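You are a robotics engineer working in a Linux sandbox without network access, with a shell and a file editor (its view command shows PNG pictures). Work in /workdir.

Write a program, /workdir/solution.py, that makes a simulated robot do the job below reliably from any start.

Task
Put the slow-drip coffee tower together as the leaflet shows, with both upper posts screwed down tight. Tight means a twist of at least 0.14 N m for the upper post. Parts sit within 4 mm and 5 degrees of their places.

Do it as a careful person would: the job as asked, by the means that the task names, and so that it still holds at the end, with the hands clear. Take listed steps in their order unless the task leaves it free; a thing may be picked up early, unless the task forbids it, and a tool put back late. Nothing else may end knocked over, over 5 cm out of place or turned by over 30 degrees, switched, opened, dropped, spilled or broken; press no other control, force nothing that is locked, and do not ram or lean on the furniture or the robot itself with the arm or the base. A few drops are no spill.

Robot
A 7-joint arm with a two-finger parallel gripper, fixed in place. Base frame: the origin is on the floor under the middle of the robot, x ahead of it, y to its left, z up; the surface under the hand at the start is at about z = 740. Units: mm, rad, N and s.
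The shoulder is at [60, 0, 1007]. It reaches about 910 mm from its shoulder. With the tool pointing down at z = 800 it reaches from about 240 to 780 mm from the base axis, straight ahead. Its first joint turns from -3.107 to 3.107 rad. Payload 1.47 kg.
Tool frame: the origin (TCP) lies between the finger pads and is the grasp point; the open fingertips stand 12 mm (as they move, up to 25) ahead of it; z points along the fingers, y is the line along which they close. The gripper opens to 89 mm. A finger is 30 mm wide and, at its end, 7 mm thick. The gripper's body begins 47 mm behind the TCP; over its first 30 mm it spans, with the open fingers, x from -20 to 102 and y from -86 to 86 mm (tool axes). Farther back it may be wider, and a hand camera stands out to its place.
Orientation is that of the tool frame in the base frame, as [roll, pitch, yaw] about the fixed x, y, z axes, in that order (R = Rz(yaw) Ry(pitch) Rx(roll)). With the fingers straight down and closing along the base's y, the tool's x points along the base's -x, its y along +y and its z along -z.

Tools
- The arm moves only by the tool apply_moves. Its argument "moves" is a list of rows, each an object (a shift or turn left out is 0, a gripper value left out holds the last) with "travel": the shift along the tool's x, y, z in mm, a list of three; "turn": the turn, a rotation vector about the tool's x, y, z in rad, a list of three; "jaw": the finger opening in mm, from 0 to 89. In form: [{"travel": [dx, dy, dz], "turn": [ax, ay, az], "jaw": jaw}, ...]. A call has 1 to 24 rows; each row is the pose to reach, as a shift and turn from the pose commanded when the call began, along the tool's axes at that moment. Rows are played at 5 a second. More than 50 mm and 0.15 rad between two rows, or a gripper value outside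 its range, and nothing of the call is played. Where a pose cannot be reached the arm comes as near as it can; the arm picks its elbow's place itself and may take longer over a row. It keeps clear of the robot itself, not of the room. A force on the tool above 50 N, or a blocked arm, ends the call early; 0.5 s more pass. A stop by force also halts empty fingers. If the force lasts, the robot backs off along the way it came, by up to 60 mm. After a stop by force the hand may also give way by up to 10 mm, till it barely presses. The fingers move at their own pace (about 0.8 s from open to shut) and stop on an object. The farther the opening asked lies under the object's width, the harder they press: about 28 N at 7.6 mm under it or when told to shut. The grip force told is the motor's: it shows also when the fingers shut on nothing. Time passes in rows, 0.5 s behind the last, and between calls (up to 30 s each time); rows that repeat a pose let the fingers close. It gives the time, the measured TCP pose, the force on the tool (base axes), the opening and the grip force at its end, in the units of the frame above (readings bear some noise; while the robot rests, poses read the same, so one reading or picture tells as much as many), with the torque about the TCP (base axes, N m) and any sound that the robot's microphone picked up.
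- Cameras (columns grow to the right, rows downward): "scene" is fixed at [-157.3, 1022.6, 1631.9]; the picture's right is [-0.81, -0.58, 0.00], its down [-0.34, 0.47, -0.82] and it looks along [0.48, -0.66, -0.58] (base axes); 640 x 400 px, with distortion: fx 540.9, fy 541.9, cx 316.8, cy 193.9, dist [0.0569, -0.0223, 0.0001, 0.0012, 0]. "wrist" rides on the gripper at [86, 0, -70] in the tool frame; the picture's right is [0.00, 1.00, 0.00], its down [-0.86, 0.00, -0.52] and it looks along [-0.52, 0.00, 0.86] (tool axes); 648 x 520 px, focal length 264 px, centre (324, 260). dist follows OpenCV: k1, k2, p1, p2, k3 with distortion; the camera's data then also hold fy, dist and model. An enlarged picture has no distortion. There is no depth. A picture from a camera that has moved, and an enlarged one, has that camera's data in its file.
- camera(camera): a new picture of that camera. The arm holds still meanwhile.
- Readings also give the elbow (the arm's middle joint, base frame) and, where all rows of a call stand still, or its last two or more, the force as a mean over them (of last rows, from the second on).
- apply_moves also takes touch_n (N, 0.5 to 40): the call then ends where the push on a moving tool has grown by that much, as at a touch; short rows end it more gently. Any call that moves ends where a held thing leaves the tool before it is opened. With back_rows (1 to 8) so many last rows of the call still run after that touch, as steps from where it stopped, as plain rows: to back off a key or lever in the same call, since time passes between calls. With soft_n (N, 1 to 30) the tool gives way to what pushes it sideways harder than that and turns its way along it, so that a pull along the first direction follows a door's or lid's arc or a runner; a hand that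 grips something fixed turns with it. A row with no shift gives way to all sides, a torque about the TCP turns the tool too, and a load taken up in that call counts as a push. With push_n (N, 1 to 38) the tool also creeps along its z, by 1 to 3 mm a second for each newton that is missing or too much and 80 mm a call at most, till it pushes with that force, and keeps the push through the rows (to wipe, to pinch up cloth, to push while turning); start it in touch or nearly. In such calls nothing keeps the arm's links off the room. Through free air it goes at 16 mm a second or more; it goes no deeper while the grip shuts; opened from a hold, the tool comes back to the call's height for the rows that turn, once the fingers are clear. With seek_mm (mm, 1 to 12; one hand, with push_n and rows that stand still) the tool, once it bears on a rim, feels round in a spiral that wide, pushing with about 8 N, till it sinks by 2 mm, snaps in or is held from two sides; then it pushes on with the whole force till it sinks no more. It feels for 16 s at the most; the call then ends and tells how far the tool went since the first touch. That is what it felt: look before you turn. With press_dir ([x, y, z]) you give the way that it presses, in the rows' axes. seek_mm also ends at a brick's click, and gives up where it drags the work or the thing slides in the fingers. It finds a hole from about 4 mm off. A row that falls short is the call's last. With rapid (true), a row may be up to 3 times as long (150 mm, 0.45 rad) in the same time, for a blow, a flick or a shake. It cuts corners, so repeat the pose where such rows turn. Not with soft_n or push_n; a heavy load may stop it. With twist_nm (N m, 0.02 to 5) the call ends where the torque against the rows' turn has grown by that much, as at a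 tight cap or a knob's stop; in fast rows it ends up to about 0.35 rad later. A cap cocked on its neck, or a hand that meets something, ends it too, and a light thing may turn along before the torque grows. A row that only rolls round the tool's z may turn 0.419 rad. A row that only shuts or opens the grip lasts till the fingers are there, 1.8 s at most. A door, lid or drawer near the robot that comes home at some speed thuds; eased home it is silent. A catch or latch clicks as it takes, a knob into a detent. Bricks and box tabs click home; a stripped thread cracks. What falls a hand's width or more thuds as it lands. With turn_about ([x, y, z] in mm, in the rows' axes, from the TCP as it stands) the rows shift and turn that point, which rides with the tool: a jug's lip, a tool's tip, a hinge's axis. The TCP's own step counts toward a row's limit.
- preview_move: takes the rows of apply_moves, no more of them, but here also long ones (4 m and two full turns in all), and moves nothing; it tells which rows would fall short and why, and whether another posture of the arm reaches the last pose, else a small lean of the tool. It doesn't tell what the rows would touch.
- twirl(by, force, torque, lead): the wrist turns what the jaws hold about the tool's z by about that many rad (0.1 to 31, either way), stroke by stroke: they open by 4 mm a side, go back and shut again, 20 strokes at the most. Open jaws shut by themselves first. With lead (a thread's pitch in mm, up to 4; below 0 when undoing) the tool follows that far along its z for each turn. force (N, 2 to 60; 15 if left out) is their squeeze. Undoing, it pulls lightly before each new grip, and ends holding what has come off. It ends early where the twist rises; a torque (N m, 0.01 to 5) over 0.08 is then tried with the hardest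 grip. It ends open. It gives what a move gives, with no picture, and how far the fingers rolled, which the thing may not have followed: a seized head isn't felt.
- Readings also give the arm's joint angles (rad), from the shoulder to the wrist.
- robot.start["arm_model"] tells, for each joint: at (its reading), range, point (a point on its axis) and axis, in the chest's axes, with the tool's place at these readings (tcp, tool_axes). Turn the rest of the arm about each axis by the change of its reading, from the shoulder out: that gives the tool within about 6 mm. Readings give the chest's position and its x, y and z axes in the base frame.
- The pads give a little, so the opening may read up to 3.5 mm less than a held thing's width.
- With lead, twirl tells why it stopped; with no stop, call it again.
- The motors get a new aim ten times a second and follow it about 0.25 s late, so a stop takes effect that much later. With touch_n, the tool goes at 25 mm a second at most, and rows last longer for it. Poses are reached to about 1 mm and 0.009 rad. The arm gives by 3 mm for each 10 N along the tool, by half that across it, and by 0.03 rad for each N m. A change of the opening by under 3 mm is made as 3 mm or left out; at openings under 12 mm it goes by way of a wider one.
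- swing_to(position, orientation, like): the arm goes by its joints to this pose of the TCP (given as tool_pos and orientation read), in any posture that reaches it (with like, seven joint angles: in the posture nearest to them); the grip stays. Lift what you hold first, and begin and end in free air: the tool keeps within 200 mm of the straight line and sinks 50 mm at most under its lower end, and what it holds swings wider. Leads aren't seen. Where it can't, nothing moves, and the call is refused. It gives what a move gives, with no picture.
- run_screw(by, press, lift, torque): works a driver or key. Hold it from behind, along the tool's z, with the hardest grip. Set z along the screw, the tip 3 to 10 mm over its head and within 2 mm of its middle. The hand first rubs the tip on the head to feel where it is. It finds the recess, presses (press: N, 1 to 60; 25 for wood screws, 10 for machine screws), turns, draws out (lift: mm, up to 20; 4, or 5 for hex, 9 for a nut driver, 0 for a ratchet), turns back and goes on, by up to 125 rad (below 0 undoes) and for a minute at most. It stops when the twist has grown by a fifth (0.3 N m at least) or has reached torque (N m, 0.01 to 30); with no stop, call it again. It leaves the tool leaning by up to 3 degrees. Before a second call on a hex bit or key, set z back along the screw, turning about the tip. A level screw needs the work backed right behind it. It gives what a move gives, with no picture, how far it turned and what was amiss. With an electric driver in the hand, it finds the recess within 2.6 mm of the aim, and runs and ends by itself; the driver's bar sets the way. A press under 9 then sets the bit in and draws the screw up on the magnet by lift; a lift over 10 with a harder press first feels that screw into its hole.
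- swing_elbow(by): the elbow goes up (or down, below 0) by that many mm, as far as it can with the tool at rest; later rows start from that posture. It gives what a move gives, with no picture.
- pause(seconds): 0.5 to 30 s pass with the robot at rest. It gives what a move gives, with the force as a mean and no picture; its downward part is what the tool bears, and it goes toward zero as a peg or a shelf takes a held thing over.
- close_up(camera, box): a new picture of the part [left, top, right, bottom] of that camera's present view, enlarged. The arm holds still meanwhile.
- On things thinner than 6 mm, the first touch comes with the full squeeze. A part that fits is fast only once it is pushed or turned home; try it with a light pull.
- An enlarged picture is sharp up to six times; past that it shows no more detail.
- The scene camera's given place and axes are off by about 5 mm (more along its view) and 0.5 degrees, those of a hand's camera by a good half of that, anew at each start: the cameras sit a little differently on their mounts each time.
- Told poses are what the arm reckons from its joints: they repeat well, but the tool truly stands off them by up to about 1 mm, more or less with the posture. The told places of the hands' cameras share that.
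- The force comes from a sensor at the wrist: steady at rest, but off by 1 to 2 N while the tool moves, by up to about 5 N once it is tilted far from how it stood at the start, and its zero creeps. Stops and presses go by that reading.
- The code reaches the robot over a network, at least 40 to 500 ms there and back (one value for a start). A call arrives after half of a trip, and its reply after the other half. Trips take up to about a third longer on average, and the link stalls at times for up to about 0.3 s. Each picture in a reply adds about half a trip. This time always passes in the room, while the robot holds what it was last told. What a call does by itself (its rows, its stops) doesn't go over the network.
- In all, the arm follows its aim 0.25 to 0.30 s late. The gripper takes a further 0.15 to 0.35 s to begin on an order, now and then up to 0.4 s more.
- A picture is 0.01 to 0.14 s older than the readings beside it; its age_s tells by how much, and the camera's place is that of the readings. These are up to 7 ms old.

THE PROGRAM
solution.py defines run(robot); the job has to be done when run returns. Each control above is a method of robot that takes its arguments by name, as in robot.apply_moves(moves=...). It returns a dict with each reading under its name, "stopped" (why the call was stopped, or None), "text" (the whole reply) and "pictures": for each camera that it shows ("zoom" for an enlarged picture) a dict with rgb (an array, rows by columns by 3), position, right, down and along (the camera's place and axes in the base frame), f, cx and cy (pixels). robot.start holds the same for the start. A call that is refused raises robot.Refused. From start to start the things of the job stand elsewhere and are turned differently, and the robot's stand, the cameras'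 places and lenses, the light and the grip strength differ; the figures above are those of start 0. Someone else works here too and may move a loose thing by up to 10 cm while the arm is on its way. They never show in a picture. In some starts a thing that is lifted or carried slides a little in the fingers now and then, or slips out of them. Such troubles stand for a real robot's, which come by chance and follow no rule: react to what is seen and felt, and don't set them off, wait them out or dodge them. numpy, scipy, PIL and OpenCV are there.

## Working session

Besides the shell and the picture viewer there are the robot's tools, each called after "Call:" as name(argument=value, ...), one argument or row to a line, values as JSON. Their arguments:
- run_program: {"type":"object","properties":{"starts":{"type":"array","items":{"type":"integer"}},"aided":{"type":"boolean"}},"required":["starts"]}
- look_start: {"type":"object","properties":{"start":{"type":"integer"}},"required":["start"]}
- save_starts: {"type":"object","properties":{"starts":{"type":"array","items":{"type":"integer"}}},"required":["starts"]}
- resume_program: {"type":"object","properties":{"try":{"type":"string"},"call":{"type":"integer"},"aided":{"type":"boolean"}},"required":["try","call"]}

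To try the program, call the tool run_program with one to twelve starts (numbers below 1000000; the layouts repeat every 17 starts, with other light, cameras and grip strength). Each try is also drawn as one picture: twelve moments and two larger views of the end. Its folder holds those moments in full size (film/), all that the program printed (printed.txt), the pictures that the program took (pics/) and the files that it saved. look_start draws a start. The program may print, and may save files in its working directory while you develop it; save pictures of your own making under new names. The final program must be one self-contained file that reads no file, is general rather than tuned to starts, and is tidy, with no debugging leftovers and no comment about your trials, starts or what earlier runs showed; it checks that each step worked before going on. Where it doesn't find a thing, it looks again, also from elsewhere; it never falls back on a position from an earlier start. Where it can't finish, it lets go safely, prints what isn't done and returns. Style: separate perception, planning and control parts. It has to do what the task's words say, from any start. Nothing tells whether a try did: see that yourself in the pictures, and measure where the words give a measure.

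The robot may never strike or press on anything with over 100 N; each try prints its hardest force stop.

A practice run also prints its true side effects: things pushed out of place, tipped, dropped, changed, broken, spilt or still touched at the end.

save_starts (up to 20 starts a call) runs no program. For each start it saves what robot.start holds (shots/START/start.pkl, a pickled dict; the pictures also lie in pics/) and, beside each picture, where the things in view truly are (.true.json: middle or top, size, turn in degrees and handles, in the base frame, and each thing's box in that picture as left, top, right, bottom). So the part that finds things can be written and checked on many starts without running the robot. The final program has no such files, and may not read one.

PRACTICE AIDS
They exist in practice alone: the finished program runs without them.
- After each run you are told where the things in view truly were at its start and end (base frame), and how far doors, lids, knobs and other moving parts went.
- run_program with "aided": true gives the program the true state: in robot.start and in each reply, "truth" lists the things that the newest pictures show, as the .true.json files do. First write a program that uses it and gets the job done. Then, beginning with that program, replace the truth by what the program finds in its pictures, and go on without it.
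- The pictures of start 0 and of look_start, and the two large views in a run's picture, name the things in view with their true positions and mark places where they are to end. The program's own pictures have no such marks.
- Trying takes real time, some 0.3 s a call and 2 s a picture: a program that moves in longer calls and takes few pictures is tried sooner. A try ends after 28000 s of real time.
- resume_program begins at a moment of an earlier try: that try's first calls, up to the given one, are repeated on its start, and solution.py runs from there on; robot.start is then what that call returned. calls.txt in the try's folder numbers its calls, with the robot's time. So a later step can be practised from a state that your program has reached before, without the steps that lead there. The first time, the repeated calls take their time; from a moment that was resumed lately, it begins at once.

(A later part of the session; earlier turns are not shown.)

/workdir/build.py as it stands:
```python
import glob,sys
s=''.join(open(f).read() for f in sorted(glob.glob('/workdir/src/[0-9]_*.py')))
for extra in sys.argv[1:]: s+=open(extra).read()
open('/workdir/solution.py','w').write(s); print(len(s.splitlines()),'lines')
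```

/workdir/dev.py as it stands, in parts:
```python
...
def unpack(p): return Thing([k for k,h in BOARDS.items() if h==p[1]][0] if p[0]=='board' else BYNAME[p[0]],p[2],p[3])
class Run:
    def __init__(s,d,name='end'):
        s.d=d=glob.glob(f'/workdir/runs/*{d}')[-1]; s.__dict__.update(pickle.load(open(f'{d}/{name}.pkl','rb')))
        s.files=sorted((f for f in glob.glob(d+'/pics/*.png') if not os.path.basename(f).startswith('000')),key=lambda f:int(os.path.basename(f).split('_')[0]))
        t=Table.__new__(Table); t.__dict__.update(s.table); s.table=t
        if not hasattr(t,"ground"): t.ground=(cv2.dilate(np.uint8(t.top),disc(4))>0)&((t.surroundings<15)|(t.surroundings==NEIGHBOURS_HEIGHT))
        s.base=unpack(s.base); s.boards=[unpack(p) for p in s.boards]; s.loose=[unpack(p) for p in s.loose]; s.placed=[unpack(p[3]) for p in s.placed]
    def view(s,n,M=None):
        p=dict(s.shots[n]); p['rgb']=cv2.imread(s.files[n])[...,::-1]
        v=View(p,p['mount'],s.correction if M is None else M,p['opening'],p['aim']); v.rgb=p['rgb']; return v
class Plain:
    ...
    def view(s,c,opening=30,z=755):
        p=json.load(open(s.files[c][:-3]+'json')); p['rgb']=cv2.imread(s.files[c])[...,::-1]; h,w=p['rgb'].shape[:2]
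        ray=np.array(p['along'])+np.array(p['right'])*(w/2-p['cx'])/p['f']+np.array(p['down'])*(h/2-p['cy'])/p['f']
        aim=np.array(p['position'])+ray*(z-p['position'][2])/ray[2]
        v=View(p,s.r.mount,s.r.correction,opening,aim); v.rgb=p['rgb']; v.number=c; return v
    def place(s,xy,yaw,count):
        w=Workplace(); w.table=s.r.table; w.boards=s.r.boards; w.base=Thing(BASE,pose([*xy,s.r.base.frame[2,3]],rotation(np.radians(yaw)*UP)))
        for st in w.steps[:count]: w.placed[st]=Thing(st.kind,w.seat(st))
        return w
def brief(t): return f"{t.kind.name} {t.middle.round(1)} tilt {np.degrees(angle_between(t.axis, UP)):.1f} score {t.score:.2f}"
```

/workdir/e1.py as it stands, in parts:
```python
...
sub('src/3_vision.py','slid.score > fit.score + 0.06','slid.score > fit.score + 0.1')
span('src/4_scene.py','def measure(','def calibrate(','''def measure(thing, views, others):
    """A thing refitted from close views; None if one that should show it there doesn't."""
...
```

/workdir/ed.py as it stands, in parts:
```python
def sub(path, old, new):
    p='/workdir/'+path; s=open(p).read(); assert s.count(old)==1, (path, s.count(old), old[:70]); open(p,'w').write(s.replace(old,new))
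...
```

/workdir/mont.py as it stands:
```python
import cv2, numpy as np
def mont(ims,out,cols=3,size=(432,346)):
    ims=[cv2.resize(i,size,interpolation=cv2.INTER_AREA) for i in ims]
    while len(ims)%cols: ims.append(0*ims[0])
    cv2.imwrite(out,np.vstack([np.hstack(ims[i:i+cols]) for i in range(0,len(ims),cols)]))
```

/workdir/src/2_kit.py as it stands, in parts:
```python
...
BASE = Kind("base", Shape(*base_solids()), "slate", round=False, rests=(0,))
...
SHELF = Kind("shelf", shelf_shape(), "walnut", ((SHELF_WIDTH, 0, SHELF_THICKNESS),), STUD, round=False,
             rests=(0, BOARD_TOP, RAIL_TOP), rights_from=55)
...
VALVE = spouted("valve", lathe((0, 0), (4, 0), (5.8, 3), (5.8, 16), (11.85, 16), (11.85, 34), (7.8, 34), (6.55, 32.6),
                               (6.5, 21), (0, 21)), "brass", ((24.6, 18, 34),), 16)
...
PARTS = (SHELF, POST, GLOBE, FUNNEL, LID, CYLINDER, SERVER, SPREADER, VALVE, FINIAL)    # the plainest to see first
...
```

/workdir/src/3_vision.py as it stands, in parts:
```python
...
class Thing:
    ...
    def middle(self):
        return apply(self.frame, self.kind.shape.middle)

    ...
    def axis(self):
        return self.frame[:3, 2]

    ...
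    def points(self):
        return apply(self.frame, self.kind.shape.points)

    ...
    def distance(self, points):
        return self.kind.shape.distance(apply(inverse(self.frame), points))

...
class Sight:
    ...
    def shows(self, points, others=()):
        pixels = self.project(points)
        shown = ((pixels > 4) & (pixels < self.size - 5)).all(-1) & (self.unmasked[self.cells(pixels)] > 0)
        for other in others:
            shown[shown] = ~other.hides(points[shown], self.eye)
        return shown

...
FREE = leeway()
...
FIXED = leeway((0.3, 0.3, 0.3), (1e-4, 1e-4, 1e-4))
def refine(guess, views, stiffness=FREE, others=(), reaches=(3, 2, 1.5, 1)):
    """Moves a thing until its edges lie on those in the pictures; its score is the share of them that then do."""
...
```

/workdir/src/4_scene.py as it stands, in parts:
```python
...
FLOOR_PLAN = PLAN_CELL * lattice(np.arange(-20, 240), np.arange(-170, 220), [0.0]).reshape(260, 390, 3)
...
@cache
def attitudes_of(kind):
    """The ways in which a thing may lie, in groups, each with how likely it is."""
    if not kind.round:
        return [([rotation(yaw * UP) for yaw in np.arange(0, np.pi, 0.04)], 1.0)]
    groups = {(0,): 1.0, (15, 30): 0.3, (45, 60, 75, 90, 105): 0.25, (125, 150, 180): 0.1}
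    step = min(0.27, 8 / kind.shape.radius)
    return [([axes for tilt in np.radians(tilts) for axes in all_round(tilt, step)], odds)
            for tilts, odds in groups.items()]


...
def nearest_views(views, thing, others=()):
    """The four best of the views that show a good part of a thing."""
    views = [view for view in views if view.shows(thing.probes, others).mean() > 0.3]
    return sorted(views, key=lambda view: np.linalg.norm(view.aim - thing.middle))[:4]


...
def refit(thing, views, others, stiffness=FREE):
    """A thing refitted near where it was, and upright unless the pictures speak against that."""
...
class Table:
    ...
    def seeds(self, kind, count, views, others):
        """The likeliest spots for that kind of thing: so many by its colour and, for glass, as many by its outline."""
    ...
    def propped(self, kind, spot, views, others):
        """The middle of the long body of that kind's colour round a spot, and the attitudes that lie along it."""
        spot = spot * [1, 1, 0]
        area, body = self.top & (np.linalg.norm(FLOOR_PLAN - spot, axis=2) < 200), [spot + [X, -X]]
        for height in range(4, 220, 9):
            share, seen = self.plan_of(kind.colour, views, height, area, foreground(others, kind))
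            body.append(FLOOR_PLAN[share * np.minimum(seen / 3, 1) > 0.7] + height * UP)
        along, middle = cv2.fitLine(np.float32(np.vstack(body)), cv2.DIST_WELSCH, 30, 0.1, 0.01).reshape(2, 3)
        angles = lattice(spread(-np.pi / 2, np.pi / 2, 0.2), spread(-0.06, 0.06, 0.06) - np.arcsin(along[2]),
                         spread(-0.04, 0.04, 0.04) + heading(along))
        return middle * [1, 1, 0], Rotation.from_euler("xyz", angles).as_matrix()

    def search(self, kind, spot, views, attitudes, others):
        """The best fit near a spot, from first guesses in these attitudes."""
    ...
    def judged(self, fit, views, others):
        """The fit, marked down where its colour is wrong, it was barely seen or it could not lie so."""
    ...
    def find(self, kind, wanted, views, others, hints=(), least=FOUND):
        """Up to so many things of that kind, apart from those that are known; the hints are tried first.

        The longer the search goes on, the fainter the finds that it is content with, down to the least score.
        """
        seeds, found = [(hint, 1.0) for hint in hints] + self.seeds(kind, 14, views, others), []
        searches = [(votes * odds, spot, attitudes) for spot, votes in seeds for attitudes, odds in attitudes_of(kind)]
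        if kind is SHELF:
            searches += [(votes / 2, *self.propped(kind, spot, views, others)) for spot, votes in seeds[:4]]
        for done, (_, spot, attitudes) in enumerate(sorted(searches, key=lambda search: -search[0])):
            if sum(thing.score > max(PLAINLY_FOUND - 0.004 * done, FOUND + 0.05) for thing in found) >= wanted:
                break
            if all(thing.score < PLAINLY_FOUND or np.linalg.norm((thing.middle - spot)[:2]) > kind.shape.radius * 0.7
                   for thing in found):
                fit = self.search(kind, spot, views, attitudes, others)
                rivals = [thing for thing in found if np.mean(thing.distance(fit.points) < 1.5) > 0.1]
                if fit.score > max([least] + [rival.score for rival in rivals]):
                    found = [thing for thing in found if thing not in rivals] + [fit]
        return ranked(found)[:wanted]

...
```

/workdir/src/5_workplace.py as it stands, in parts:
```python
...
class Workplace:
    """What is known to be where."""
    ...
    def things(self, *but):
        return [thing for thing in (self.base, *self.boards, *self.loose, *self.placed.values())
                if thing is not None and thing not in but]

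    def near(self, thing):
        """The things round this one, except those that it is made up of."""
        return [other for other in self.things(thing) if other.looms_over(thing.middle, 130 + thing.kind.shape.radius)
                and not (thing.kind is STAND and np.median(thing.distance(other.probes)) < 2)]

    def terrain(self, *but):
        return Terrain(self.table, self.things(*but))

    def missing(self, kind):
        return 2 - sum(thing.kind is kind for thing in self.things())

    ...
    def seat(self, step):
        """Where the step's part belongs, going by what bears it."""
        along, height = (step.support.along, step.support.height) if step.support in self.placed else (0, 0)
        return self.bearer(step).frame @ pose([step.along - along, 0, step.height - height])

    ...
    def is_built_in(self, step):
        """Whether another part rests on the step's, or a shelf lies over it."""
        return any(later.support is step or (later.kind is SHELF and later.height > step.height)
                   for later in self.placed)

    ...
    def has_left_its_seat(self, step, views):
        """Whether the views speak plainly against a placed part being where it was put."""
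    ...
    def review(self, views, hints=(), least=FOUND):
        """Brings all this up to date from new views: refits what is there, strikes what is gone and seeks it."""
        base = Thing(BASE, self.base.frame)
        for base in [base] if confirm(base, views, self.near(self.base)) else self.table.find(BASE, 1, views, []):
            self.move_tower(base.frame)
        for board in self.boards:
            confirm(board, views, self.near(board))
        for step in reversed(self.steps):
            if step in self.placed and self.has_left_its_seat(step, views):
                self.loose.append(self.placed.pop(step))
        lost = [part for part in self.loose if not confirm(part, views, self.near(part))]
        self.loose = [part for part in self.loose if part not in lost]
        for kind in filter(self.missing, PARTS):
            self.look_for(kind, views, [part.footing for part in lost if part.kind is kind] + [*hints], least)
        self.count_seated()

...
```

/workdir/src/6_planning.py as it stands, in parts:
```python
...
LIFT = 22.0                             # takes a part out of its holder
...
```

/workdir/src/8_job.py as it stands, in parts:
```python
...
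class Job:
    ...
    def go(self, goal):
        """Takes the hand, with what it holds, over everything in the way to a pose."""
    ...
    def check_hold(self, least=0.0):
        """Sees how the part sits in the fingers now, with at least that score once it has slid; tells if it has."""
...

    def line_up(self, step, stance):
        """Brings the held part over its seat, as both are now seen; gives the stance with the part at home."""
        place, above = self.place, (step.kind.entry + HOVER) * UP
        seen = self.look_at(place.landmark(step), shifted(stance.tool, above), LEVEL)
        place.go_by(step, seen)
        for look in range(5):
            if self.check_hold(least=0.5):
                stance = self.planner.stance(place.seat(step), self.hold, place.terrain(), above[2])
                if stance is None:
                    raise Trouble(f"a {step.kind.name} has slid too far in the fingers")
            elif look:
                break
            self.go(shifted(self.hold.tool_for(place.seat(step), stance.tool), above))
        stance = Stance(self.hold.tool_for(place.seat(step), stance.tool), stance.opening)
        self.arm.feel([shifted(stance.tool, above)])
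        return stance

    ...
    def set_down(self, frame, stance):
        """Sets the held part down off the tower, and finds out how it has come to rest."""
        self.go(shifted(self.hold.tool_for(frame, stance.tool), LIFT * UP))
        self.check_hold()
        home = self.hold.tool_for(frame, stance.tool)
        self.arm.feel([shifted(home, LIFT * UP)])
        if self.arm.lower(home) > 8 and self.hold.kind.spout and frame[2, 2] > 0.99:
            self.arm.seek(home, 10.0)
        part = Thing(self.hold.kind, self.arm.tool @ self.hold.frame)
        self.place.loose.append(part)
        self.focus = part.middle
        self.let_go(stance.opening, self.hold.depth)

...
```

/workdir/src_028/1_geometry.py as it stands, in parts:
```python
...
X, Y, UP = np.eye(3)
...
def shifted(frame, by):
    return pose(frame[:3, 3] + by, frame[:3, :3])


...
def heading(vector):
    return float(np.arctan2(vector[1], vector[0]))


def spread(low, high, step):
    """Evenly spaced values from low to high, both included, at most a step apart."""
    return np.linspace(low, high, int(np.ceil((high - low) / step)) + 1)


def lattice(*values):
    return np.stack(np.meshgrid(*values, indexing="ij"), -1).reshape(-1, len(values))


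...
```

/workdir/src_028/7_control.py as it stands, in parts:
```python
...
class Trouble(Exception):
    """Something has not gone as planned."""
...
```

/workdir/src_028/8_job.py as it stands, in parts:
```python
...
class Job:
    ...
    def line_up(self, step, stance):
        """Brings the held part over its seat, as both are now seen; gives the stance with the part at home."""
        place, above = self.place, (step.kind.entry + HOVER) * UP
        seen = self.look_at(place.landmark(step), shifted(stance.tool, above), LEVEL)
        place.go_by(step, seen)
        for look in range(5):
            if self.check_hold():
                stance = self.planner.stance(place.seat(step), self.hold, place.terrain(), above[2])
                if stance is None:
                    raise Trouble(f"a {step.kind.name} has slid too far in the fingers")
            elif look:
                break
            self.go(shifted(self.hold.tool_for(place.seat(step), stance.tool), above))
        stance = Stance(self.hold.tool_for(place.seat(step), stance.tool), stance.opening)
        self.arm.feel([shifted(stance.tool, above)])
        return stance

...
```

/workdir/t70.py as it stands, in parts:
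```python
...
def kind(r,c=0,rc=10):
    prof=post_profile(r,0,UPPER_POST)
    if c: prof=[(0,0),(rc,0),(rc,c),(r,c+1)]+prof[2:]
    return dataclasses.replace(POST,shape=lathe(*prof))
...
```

View /workdir/tmp/m.png

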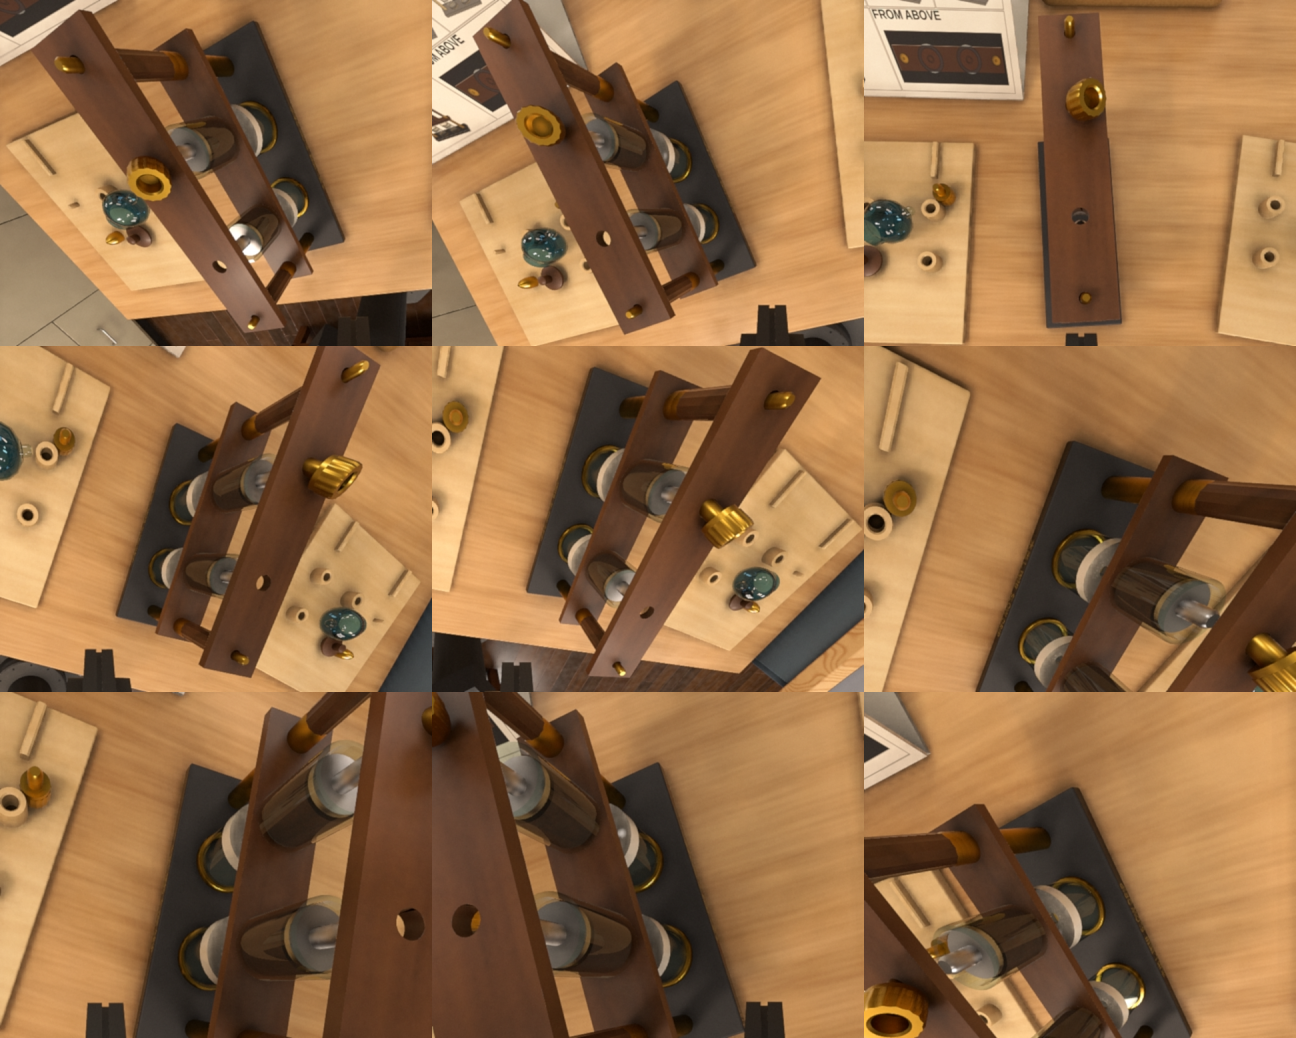

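```bash
cd /workdir; cat > tmp/t.py <<'E'
from dev import *
def wp(r):
    w=Workplace(); w.table=r.table; w.base=r.base; w.boards=r.boards; w.loose=r.loose
    for st,t in zip(w.steps,r.placed): w.placed[st]=t
    return w
r=Run('030_start248','before12'); w=wp(r); V=[r.view(n) for n in r.views]
for t in w.loose:
    vs=nearest_views(V,t,w.near(t)); print(brief(t),len(vs), len(vs)>1 and brief(refit(t,vs,w.near(t))))
E
PYTHONPATH=.:$PYTHONPATH python3 tmp/t.py | cut -c1-900
```

```text
globe [334.1 567.  789.7] tilt 0.0 score 0.76 4 globe [335.9 566.2 789.1] tilt 0.0 score 0.18
globe [662.  174.5 776.7] tilt 102.6 score 0.62 3 globe [662.2 174.5 776.7] tilt 102.7 score 0.51
lid [224.4 577.7 763.5] tilt 0.0 score 0.75 4 lid [223.7 578.3 762.5] tilt 0.0 score 0.54
lid [658.3 127.6 764.9] tilt 0.0 score 0.72 2 lid [658.5 127.3 764.6] tilt 0.0 score 0.64
finial [190.6 618.2 761.8] tilt 0.0 score 0.82 3 finial [190.2 619.  761.4] tilt 0.0 score 0.59
finial [677.7  99.6 762.7] tilt 0.0 score 0.69 2 finial [677.6  99.8 763. ] tilt 0.0 score 0.65
```

```bash
cd /workdir; grep -n "valve" runs/030_start248/log.txt | grep -v "NOTE\|^[0-9]*:[^[]" | cut -c1-170 | head -24; sed -n 483,490p runs/030_start248/log.txt | cut -c1-200
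```

```text
22:[144 110 c71]     new valve [469.4 254.9 756.8] tilt 0.0 score 0.74
23:[144 110 c71]     new valve [284.8 517.7 768.8] tilt 0.0 score 0.73
424:[1895 486 c765] STEP valve -45.0
425:[1895 500 c765]   take valve [469.  255.2 757.1] tilt 0.0 score 0.74 costs 1.5 0.5 1.1 foot [-0.   0.  48.4] ax [ 0.  0. -1.]
433:[1924 501 c774]     measure valve [185, 186] d [ 0.02  0.07 -0.42] [-0. -0. -0.] score 0.76
455:[1957 503 c793] STEP valve 45.0
456:[1957 511 c793]   take valve [284.5 517.6 768.7] tilt 0.0 score 0.73 costs 1.5 0.8 1.1 foot [-0.   0.  48.4] ax [ 0.  0. -1.]
461:[1974 512 c799]     measure valve [192, 193] d [ 0.09 -0.02  0.49] [ 0.  0. -0.] score 0.78
482:[2006 514 c818]   INJECT valve 170.0
506:[2053 564 c847]     new valve [359.  573.3 767.5] tilt 179.2 score 0.57
508:[2053 564 c847]     UNKNOWN drip valve [487.0, 443.0, 934.0] -26.0 39
543:[2151 567 c888]     verify [211, 212, 213, 214] valve [359.  573.3 767.5] tilt 179.2 score 0.57 -> 0.62
544:[2151 567 c888] STEP valve 45.0
545:[2151 666 c888]   take valve [359.  573.3 767.1] tilt 179.7 score 0.62 costs 5.6 2.2 1.6 foot [-11.5   0.   -7.1] ax [-0.  0.  1.]
549:[2190 666 c893]     measure valve [215, 216] d [-0.29 -0.22 -0.15] [0.1 0.8 0. ] score 0.78
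576:[2246 675 c919]     new valve [507.4  72.1 751. ] tilt 65.9 score 0.62
577:[2246 675 c919]     gone valve [508.8  90.3 758.8] tilt 120.2 score 0.00
578:[2246 675 c919]     UNKNOWN drip valve [487.0, 443.0, 934.0] -26.0 39
585:[2268 676 c929]     verify [222, 223, 224, 225] valve [507.4  72.1 751. ] tilt 65.9 score 0.62 -> 0.62
586:[2268 676 c929] STEP valve 45.0
587:[2268 687 c929]   take valve [507.4  72.3 751.1] tilt 66.5 score 0.62 costs 3.8 1.3 1.0 foot [-35.85   0.    36.9 ] ax [ 0.87  0.   -0.5 ]
592:[2291 688 c935]     measure valve [226, 227] d [0.07 0.41 0.32] [-0.1 -0.  -0. ] score 0.79
597:[2297 688 c938]     inward valve 41 (140, array([102.,  42.,   0.]))
599:[2300 688 c939] TROUBLE a valve has slipped or met something [541.4 112.5 798.9] 0.0
[2006 514 c818] TROUBLE injected slipped [ 488.   450.2 1015.7] 0.0
[2007 514 c819]   NOTE: None ['hardest press of base, trunk or arm so far: 57 N'] [0.8, 0.2, 0.3] [488.0, 450.2, 1015.7] 0.0
[2011 514 c820]   NOTE: None ['hardest press of base, trunk or arm so far: 57 N'] [0.8, 0.1, 0.3] [329.8, 283.1, 1180.6] 0.0
[2014 514 c821]   NOTE: None ['hardest press of base, trunk or arm so far: 57 N'] [0.5, 0.0, 0.1] [536.4, 279.1, 1050.0] 0.0
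[2018 515 c823]   NOTE: None ['hardest press of base, trunk or arm so far: 57 N'] [0.7, -0.1, 0.4] [465.4, 225.0, 1019.6] 0.0
[2021 515 c825]   NOTE: None ['hardest press of base, trunk or arm so far: 57 N'] [0.7, 0.0, 0.5] [360.1, 296.7, 1036.8] 0.0
[2022 515 c826]   NOTE: None ['hardest press of base, trunk or arm so far: 57 N'] [0.5, 0.0, 0.5] [350.0, 301.7, 1037.9] 0.0
[2025 515 c828]   NOTE: None ['hardest press of base, trunk or arm so far: 57 N'] [0.7, -0.1, 0.6] [269.1, 413.3, 1020.2] 0.0
```

```bash
cd /workdir; grep -l "hardest press" runs/0*/log.txt | wc -l; for f in $(grep -l "hardest press" runs/0*/log.txt); do echo $f $(grep -o "so far: [0-9]* N" $f | tail -1); done; n=$(grep -n "hardest press" runs/030_start248/log.txt | head -1 | cut -d: -f1); sed -n "$((n-8)),$((n+3))p" runs/030_start248/log.txt | cut -c1-250; grep -v NOTE runs/030_start248/log.txt | awk '/STEP valve -45/{p=1} p' | head -22 | cut -c1-170
```

```text
1
runs/030_start248/log.txt so far: 57 N
[1147 209 c462]     seated True d [0.33 0.4  0.01] [-0.  0.  0.] score 0.73
[1147 209 c462] STEP cylinder 45.0
[1147 282 c462]   take cylinder [835.3  43.1 761.6] tilt 91.1 score 0.62 costs 3.6 1.5 1.7 foot [-22.44   0.    -6.99] ax [0.71 0.   0.71]
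[1194 286 c472]     measure cylinder [119, 120] d [-0.16  0.14 -0.3 ] [-0.4 -0.2 -0. ] score 0.61
[1205 286 c475]     taken 42.3
[1205 286 c475]   set down [597.57 110.97 771.74] [-0.24  0.97  0.  ]
[1225 287 c486]     SLID 121 d [ 1.65 -0.    0.76] [ -0.  -78.1   0. ] score 0.67
[1234 287 c489]     lower from [ 0.5   0.19 35.16] to [ 0.7  -0.01 36.46] calls 2 42.3
[1237 287 c491]   NOTE: stopped in row 7: the arm was blocked (hand on something outside); the commanded pose is now the measured one ['the wrist leant on something, up to 57 N', 'hardest press of base, trunk or arm so far: 57 N'] [2.1, -0.1, 0.0] [5
[1239 288 c492]   NOTE: None ['the wrist leant on something, up to 23 N', 'hardest press of base, trunk or arm so far: 57 N'] [0.9, 0.5, 0.6] [593.6, 115.5, 874.6] 55.5
[1245 288 c493]   NOTE: None ['hardest press of base, trunk or arm so far: 57 N'] [0.7, 0.0, 0.4] [616.4, 10.6, 971.4] 55.5
[1246 288 c494]   NOTE: None ['hardest press of base, trunk or arm so far: 57 N'] [0.7, -0.4, -0.3] [621.3, 2.2, 986.1] 55.5
[1895 486 c765] STEP valve -45.0
[1895 500 c765]   take valve [469.  255.2 757.1] tilt 0.0 score 0.74 costs 1.5 0.5 1.1 foot [-0.   0.  48.4] ax [ 0.  0. -1.]
[1924 501 c774]     measure valve [185, 186] d [ 0.02  0.07 -0.42] [-0. -0. -0.] score 0.76
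[1930 501 c777]     taken 22.8
[1930 501 c777]     carried 0 left 132 z 810 0s
[1942 502 c784]     measure shelf [187, 188] d [0.75 0.26 0.44] [-0.   0.   0.1] score 0.84
[1942 502 c785]     hand 189 d [-0.09  0.01 -0.08] [-0.   0.4 -0. ] score 0.81
[1947 502 c788]     hand 190 d [-0.47  0.47 -0.43] [ 0.   0.5 -0. ] score 0.79
[1953 502 c790]     lower from [ 0.22  0.4  23.38] to [0.42 0.6  0.48] calls 1 22.8
[1957 503 c793]     seated True d [0.15 0.5  0.  ] [ 0. -0.  0.] score 0.74
[1957 503 c793] STEP valve 45.0
[1957 511 c793]   take valve [284.5 517.6 768.7] tilt 0.0 score 0.73 costs 1.5 0.8 1.1 foot [-0.   0.  48.4] ax [ 0.  0. -1.]
[1974 512 c799]     measure valve [192, 193] d [ 0.09 -0.02  0.49] [ 0.  0. -0.] score 0.78
[1980 512 c802]     taken 22.8
[1984 512 c804]     carried 76 left 137 z 868 4s
[1992 513 c809]     measure shelf [194, 195] d [ 0.   -0.02  0.53] [-0.  0. -0.] score 0.78
[1992 513 c810]     hand 196 d [0.54 0.2  0.49] [ 0.   0.2 -0. ] score 0.80
[1999 514 c813]     hand 197 d [0.03 0.27 0.03] [ 0.   0.3 -0. ] score 0.81
[2006 514 c818]   INJECT valve 170.0
[2006 514 c818] TROUBLE injected slipped [ 488.   450.2 1015.7] 0.0
[2053 564 c847] review 12 views 198-206 base [456.75 415.21 739.74] mount [-0.75 -3.04 -3.49] missing []
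[2053 564 c847]     new globe [286.5 585.1 775.8] tilt 101.9 score 0.49
```

```bash
cd /workdir; python3 - <<'E'
import sys; sys.path.insert(0,'.')
from dev import *
r=Run('030_start248')
ims=[cv2.resize(cv2.imread(r.files[n]),(432,346),interpolation=cv2.INTER_AREA) for n in (121,190,191,192,194,195)]
cv2.imwrite('tmp/m.png',np.vstack([np.hstack(ims[i:i+3]) for i in range(0,6,3)]))
E
awk '/STEP valve -45/{p=1} p' runs/030_start248/log.txt | sed -n 26,42p | sed 's/hardest press of base, trunk or arm so far: 57 N//' | cut -c1-200
```

```text
[1949 502 c789]   NOTE: None [''] [0.8, 0.5, -0.3] [428.4, 382.2, 981.4] 22.8
[1953 502 c790]   NOTE: stopped in row 18: the force on the tool changed by as much as was asked; the commanded pose now lies on the row's line, as far along as the tool got [''] [1.0, 0.6, 0.3] [428.
[1953 502 c790]     lower from [ 0.22  0.4  23.38] to [0.42 0.6  0.48] calls 1 22.8
[1954 502 c791]   NOTE: None [''] [0.8, 0.5, 0.2] [428.6, 382.3, 958.4] 36.0
[1957 502 c792]   NOTE: None [''] [0.5, 0.2, 0.0] [428.3, 381.9, 989.3] 36.0
[1957 503 c793]     seated True d [0.15 0.5  0.  ] [ 0. -0.  0.] score 0.74
[1957 503 c793] STEP valve 45.0
[1957 511 c793]   take valve [284.5 517.6 768.7] tilt 0.0 score 0.73 costs 1.5 0.8 1.1 foot [-0.   0.  48.4] ax [ 0.  0. -1.]
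[1967 511 c794]   NOTE: None [''] [0.7, 0.4, 0.0] [428.3, 381.9, 989.0] 36.0
[1970 512 c795]   NOTE: None [''] [0.7, 0.2, 0.2] [234.2, 431.7, 988.7] 36.0
[1972 512 c796]   NOTE: None [''] [0.9, 0.4, 0.0] [234.7, 431.6, 837.8] 36.0
[1974 512 c798]   NOTE: None [''] [0.7, 0.2, 0.4] [285.3, 517.7, 830.8] 36.0
[1974 512 c799]     measure valve [192, 193] d [ 0.09 -0.02  0.49] [ 0.  0. -0.] score 0.78
[1977 512 c800]   NOTE: None [''] [0.6, 0.3, 0.2] [285.1, 517.7, 800.3] 36.0
[1979 512 c801]   NOTE: None [''] [0.5, 0.5, 0.4] [285.0, 517.8, 800.7] 22.8
[1980 512 c802]   NOTE: None [''] [0.7, 0.3, -0.6] [284.9, 517.9, 822.4] 22.8
[1980 512 c802]     taken 22.8
```

View /workdir/tmp/m.png

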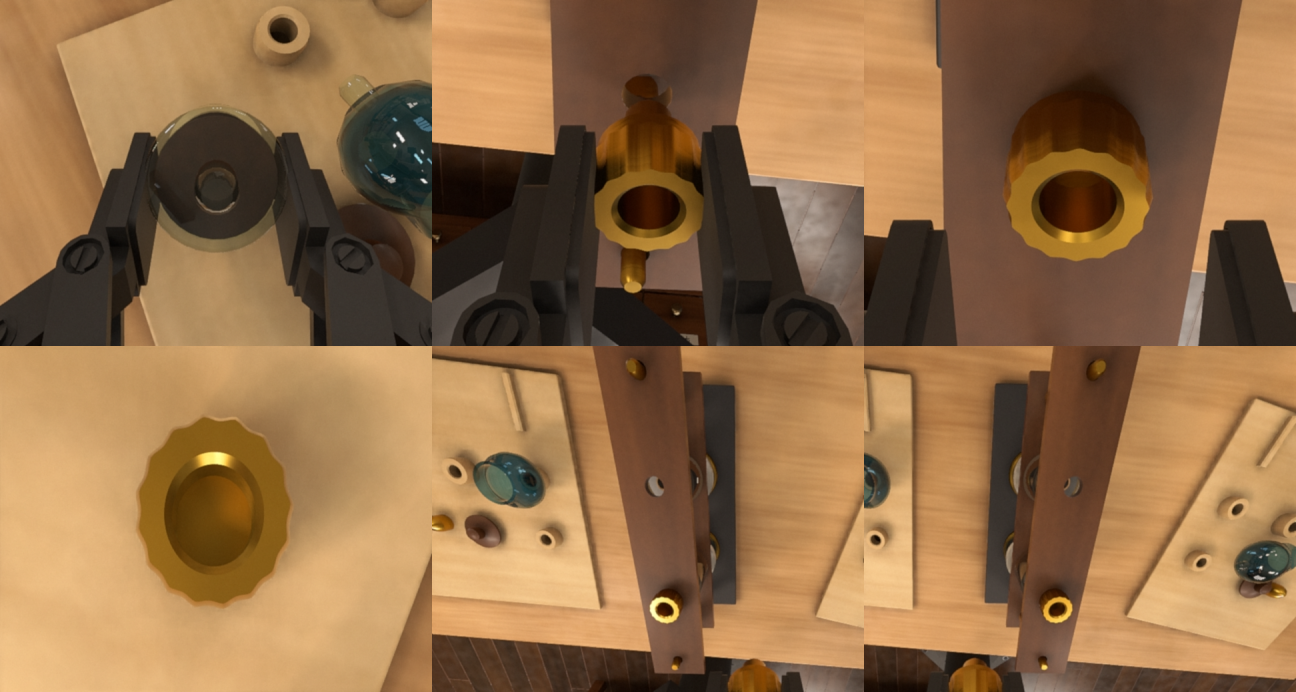

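```bash
cd /workdir; cat >> dev.py <<'E'
def wp(r,name=None):
    w=Workplace(); w.table=r.table; w.base=r.base; w.boards=r.boards; w.loose=r.loose
    for (k,a,h),t in zip(r.keys,r.placed): w.placed[[s for s in w.steps if (s.kind.name,s.along)==(k,a) and abs(s.height-h)<1][0]]=t
    return w
E
sed -i 's/s.base=unpack(s.base); s.boards/s.keys=[p[:3] for p in s.placed]; s.base=unpack(s.base); s.boards/' dev.py
cat > tmp/t.py <<'E'
from dev import *
r=Run('030_start248','before12'); w=wp(r); V=[r.view(n) for n in r.views]
for st,t in w.placed.items():
    if t.kind is VALVE:
        o=w.near(t); vs=nearest_views(V,t,o); print([V.index(v) for v in vs], w.is_built_in(st), brief(t), '|', brief(refine(t,vs,FIXED,o,(2,1))), '|', brief(refit(t,vs,o)))
        print(brief(w.table.judged(refit(t,vs,o),vs,o)))
E
PYTHONPATH=.:$PYTHONPATH python3 tmp/t.py | cut -c1-900
```

```text
[0, 1, 2, 3] True valve [428.1 381.  926.7] tilt 0.0 score 0.00 | valve [428.1 380.9 926.7] tilt 0.0 score 0.09 | valve [428.7 378.4 925.3] tilt 6.9 score 0.10
valve [428.7 378.4 925.3] tilt 6.9 score 0.03
```

```bash
cd /workdir; cat > tmp/e.py <<'E'
from ed import *
W,J,S='src/5_workplace.py','src/8_job.py','src/4_scene.py'
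sub(W,'''        return any(later.support is step or (later.kind is SHELF and later.height > step.height)
                   for later in self.placed)''','''        return any(later.support is step or (later.kind is SHELF and later.height > step.height + step.kind.entry)
                   for later in self.placed)''')
sub(W,'''        for step in reversed(self.steps):
            if step in self.placed and self.has_left_its_seat(step, views):
                self.loose.append(self.placed.pop(step))
        lost = [part''','''        self.review_loose(views, hints, least)
        count = len(self.placed)
        for step in reversed(self.steps) if not self.missing(SHELF) else ():    # a stray shelf may hide a seat
            if step in self.placed and self.has_left_its_seat(step, views):
                self.loose.append(self.placed.pop(step))
        if len(self.placed) < count:
            self.review_loose(views, hints, least)

    def review_loose(self, views, hints, least):
        lost = [part''')
sub(J,'''    def line_up(self, step, stance):''','''    def new_stance(self, frame, rise):
        """The stance for bringing the held part into this frame, now that it has slid."""
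        stance = self.planner.stance(frame, self.hold, self.place.terrain(), rise)
        if stance is None:
            raise Trouble(f"a {self.hold.kind.name} has slid too far in the fingers")
        return stance

    def line_up(self, step, stance):''')
sub(J,'''                stance = self.planner.stance(place.seat(step), self.hold, place.terrain(), above[2])
                if stance is None:
                    raise Trouble(f"a {step.kind.name} has slid too far in the fingers")
''','''                stance = self.new_stance(place.seat(step), above[2])
''')
sub(J,'''        self.check_hold()
        home =''','''        if self.check_hold():
            stance = self.new_stance(frame, LIFT)
            self.go(shifted(stance.tool, LIFT * UP))
        home =''')
sub(S,'''        spot = spot * [1, 1, 0]
        area, body = self.top & (np.linalg.norm(FLOOR_PLAN - spot, axis=2) < 200), [spot + [X, -X]]''',
'''        area, body = self.top & (np.linalg.norm(FLOOR_PLAN - spot * [1, 1, 0], axis=2) < 200), [spot + [X, -X]]''')
sub(S,'''        return middle * [1, 1, 0], Rotation''','''        return np.r_[middle[:2], spot[2]], Rotation''')
E
PYTHONPATH=.:$PYTHONPATH python3 tmp/e.py
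cat > tmp/t.py <<'E'
from dev import *
for run,name in (('030_start253','before5'),('030_start251','before4'),('030_start248','before12')):
    r=Run(run,name); w=wp(r); V=[r.view(n) for n in r.views]; known=w.things()
    st=[s for s in w.steps if s not in w.placed][0]; t=time.time()
    w.review(V,[w.seat(st)[:3,3]]); print(run,round(time.time()-t),len(w.placed),[k.name for k in PARTS if w.missing(k)])
    for t in w.things():
        if t not in known: print('  new',brief(t))
    for t in known:
        if t not in w.things(): print('  gone',brief(t))
E
PYTHONPATH=.:$PYTHONPATH python3 tmp/t.py | cut -c1-900
```

```text
030_start253 70 11 []
  new shelf [497.  279.  770.1] tilt 60.9 score 0.47
030_start251 30 12 ['finial']
  new shelf [385.6 467.4 922.1] tilt 0.0 score 0.00
  gone finial [615.4 205.8 762.7] tilt 0.0 score 0.67
030_start248 92 12 []
  new globe [286.4 585.1 775.7] tilt 101.6 score 0.58
  new valve [359.  573.3 767.5] tilt 179.0 score 0.58
  new valve [487.2 443.4 934.3] tilt 39.4 score 0.42
  gone globe [334.1 567.  789.7] tilt 0.0 score 0.76
  gone valve [428.3 381.3 926.7] tilt 0.0 score 0.00
```

```bash
cd /workdir; cat > tmp/t.py <<'E'
from dev import *
r=Run('030_start253','before5'); w=wp(r); V=[r.view(n) for n in r.views]; O=w.things(); T=w.table
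st=[s for s in w.steps if s not in w.placed][0]; h=w.seat(st)[:3,3]; print(h)
true=[t for t in Run('030_start253').fits if t[0]=='measure' and t[2][0]=='shelf']; true=[unpack(t[2]) for t in true]; print([brief(t) for t in true]); true=[t for t in true if t.axis[2]<0.95][-1]
print(true.frame[:3,0], true.points[:,2].min())
m,A=T.propped(SHELF,h,V,O); print(m,A[len(A)//2][:,0])
print(brief(T.search(SHELF,m,V,A,O)))
print(brief(T.search(SHELF,h,V,attitudes_of(SHELF)[0][0],O)))
spot=np.r_[m[:2],h[2]+16]
vs=sorted(V, key=lambda view: np.linalg.norm(view.aim - spot) - 1e4 * view.shows(spot[None])[0])[:4]; print([V.index(v) for v in vs])
f=refine(true,vs,FREE,O); print(brief(f), brief(T.judged(f,vs,O)))
print([round(float(np.mean(o.distance(f.points)<-2.5)),3) for o in O])
E
PYTHONPATH=.:$PYTHONPATH python3 tmp/t.py | cut -c1-900
```

```text
[395.21 422.78 918.14]
['shelf [261.1 683.3 762.9] tilt 0.0 score 0.75', 'shelf [395.4 423.4 829.4] tilt 0.0 score 0.86', 'shelf [395.5 423.1 829.2] tilt 0.0 score 0.81', 'shelf [679.  255.1 762.5] tilt 0.0 score 0.87', 'shelf [ 557.5 -103.4  760.4] tilt 3.0 score 0.41', 'shelf [392.1 424.2 937.9] tilt 24.6 score 0.84', 'shelf [395.1 422.5 921.8] tilt 0.0 score 0.80', 'shelf [395.1 422.5 921.9] tilt 0.0 score 0.80']
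[0.26 0.97 0.02] 921.5415072397947
[400.35 435.78 918.14] [ 0.2   0.95 -0.24]
shelf [393.9 423.6 945.4] tilt 16.7 score 0.25
shelf [418.4 517.  928.5] tilt 3.3 score 0.30
[0, 1, 2, 3]
shelf [392.1 424.  938. ] tilt 24.7 score 0.85 shelf [392.1 424.  938. ] tilt 24.7 score 0.85
[0.0, 0.0, 0.0, 0.0, 0.0, 0.0, 0.0, 0.0, 0.0, 0.0, 0.0, 0.0, 0.0, 0.0, 0.0, 0.0, 0.0, 0.0, 0.0, 0.0, 0.0, 0.0]
```

```bash
cd /workdir; cat > tmp/e.py <<'E'
from ed import *
W,J,S='src/5_workplace.py','src/8_job.py','src/4_scene.py'
sub(S,'''        area, body = self.top & (np.linalg.norm(FLOOR_PLAN - spot * [1, 1, 0], axis=2) < 200), [spot + [X, -X]]''','''        spot = spot * [1, 1, 0]
        area, body = self.top & (np.linalg.norm(FLOOR_PLAN - spot, axis=2) < 200), [spot + [X, -X]]''')
sub(S,'''        angles = lattice(spread(-np.pi / 2, np.pi / 2, 0.2), spread(-0.06, 0.06, 0.06) - np.arcsin(along[2]),
                         spread(-0.04, 0.04, 0.04) + heading(along))
        return np.r_[middle[:2], spot[2]], Rotation.from_euler("xyz", angles).as_matrix()
''','''        return middle * [1, 1, 0], rolled_about(along)
''')
sub(S,'''@cache
def attitudes_of(kind):''','''def rolled_about(along):
    """The attitudes of a long thing that lies in about that direction."""
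    angles = lattice(spread(-np.pi / 2, np.pi / 2, 0.2), spread(-0.06, 0.06, 0.06) - np.arcsin(along[2]),
                     spread(-0.04, 0.04, 0.04) + heading(along))
    return Rotation.from_euler("xyz", angles).as_matrix()


@cache
def attitudes_of(kind):''')
sub(S,'''for spot, votes in seeds[:4]]
''','''for spot, votes in seeds[:4]]
            searches += [(1.0, hint, rolled_about(other.frame[:3, 0]))
                         for hint, other in product(hints[:2], others) if other.kind is BASE]
''')
E
PYTHONPATH=.:$PYTHONPATH python3 tmp/e.py
cat > tmp/t.py <<'E'
from dev import *
for run,name in (('030_start253','before5'),):
    r=Run(run,name); w=wp(r); V=[r.view(n) for n in r.views]; known=w.things()
    st=[s for s in w.steps if s not in w.placed][0]; t=time.time()
    w.review(V,[w.seat(st)[:3,3]]); print(run,round(time.time()-t),len(w.placed),[k.name for k in PARTS if w.missing(k)])
    for t in w.things():
        if t not in known: print('  new',brief(t))
E
PYTHONPATH=.:$PYTHONPATH python3 tmp/t.py | cut -c1-900; for s in 249 250 252 254 257 258; do echo == $s; bash show.sh runs/030_start$s | grep -v "verify\|UNKNOWN"| head -30; done
```

```text
030_start253 23 11 []
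  new shelf [392.1 424.  938. ] tilt 24.7 score 0.85
== 249
[1043] INJECT shelf 178.0
[1080] new shelf [475.2 200.6 924.4] tilt 5.5 score 0.63
[1260] TROUBLE a finial is not where it was [ 529.7 -362.3 809.8] 31.6
[1284] new finial [ 614.2 -372.5 752.2] tilt 0.0 score 0.67
== 250
[819] SLID 85 d [-2.15 -0.66 1.53] [ 0.2 -0.3 -0. ] score 0.76
[979] INJECT spreader 133.0
[1012] new spreader [527.9 -3.9 885.7] tilt 0.0 score 0.00
[1048] INJECT shelf 178.0
[1083] new shelf [458.6 82.8 749.7] tilt 3.2 score 0.72
[1272] TROUBLE a finial is not where it was [ 399. -274.4 820. ] 31.9
[1288] new finial [ 399. -367.9 763. ] tilt 1.6 score 0.67
== 252
[338] INJECT funnel 50.0
[373] new funnel [442.6 -40. 799.1] tilt 0.0 score 0.00
[480] INJECT shelf 85.0
[514] new shelf [403.3 -63.3 832. ] tilt 7.2 score 0.56
[1118] INJECT shelf 178.0
[1154] new shelf [480.1 -16.2 942.2] tilt 0.2 score 0.87
== 254
[342] SLID 47 d [-0.74 -0.5 3.09] [-0. -2.5 -0. ] score 0.68
[414] INJECT funnel 50.0
[447] new funnel [384.2 372.3 798.6] tilt 0.0 score 0.00
[533] SLID 76 d [0.16 0.03 0.26] [-0.1 0.6 -0.9] score 0.44
[533] TROUBLE it is not plain how a shelf sits in the fingers [388.3 510. 894.2] 50.0
[534] set down [289.08 643.06 757.78] [ 0. -0. 1.]
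[614] SLID 87 d [-0.68 0. 2. ] [0.1 2.5 0.8] score 0.85
[1219] INJECT shelf 178.0
[1255] new shelf [505.2 309.7 743.7] tilt 0.0 score 0.81
[1255] new valve [469.5 196. 756.6] tilt 0.0 score 0.55
[1255] gone valve [453.4 216.3 757. ] tilt 0.0 score 0.73
[1321] SLID 159 d [ 0.71 -0.9 2.43] [-0.1 -0.2 0.2] score 0.78
[1427] set down [596.92 86.75 761.49] [-0.17 0.99 0. ]
[1550] TROUBLE a move was stopped (stopped in row 1: the held thing left the tool; the commanded pose is now t
[1584] new finial [178.2 607.8 762.1] tilt 0.0 score 0.74
[1723] INJECT globe 192.0
[1757] new globe [454.4 220.3 764.8] tilt 60.3 score 0.70
[1861] INJECT globe 192.0
[1900] new globe [445.3 427.1 977.6] tilt 0.1 score 0.77
[1992] TROUBLE a lid could not be lifted [711.9 -16.4 835.1] 26.8
== 257
[1193] INJECT shelf 178.0
[1234] left True spreader -45.0 there 0.22 d [ 0.29 -0.18 -0.06] [-0. 0. 0.] score 0.23
[1234] review 2 views 115-123 missing ['spreader']
[1234] new shelf [606.6 176.9 922.3] tilt 0.0 score 0.00
[1234] gone spreader [647.6 156.7 886.3] tilt 0.0 score 0.00
[1318] review 3 views 124-135 missing ['spreader']
[1367] new spreader [647.7 156.7 886.3] tilt 0.0 score 0.00
== 258
[389] INJECT funnel 50.0
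[432] new funnel [475.8 125.3 799.8] tilt 0.0 score 0.00
[549] INJECT shelf 85.0
[588] new shelf [520.7 133.9 829.8] tilt 0.0 score 0.00
[1108] SEEK straight 10.0 13.7 0.5
[1290] SLID 126 d [ 0.16 -0.24 3.36] [ 0. -1. 0.] score 0.83
[1330] TROUBLE a move was stopped (stopped in row 10: the held thing left the tool; the commanded pose is now 
[1350] new shelf [572.2 -80.3 756.3] tilt 9.8 score 0.82
[1350] new lid [ 470.3 -151.3 764.7] tilt 0.0 score 0.77
[1350] new valve [533.1 -14.2 752.4] tilt 89.9 score 0.66
[1350] gone lid [ 503.4 -212.3 763.6] tilt 0.0 score 0.74
[1350] gone valve [559. -12.4 757.4] tilt 0.0 score 0.74
[1401] SLID 139 d [ 0.47 -0.15 7.86] [0. 3.6 0.1] score 0.81
[1416] INJECT shelf 178.0
[1466] new shelf [497.7 261.2 753.6] tilt 8.4 score 0.76
[1837] TROUBLE a globe is not where it was [538.1 315.9 866.3] 67.7
[1866] new globe [521.8 351.8 777.7] tilt 100.2 score 0.67
```

```bash
cd /workdir; python3 build.py; awk 'length>120' solution.py | wc -l; wc -l solution.py; grep -n -i "debug\|pickle\|open(\|truth\|trial" solution.py; python3 -m pyflakes solution.py 2>&1 | head; python3 -c "import solution"; rm -rf src_031; cp -r src src_031; cp solution.py solution_031.py; df -h /workdir | tail -1
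```

```text
2398 lines
0
2398 solution.py
python3.13: No module named pyflakes
/dev/vda        252G   10G   72G  13% /
```

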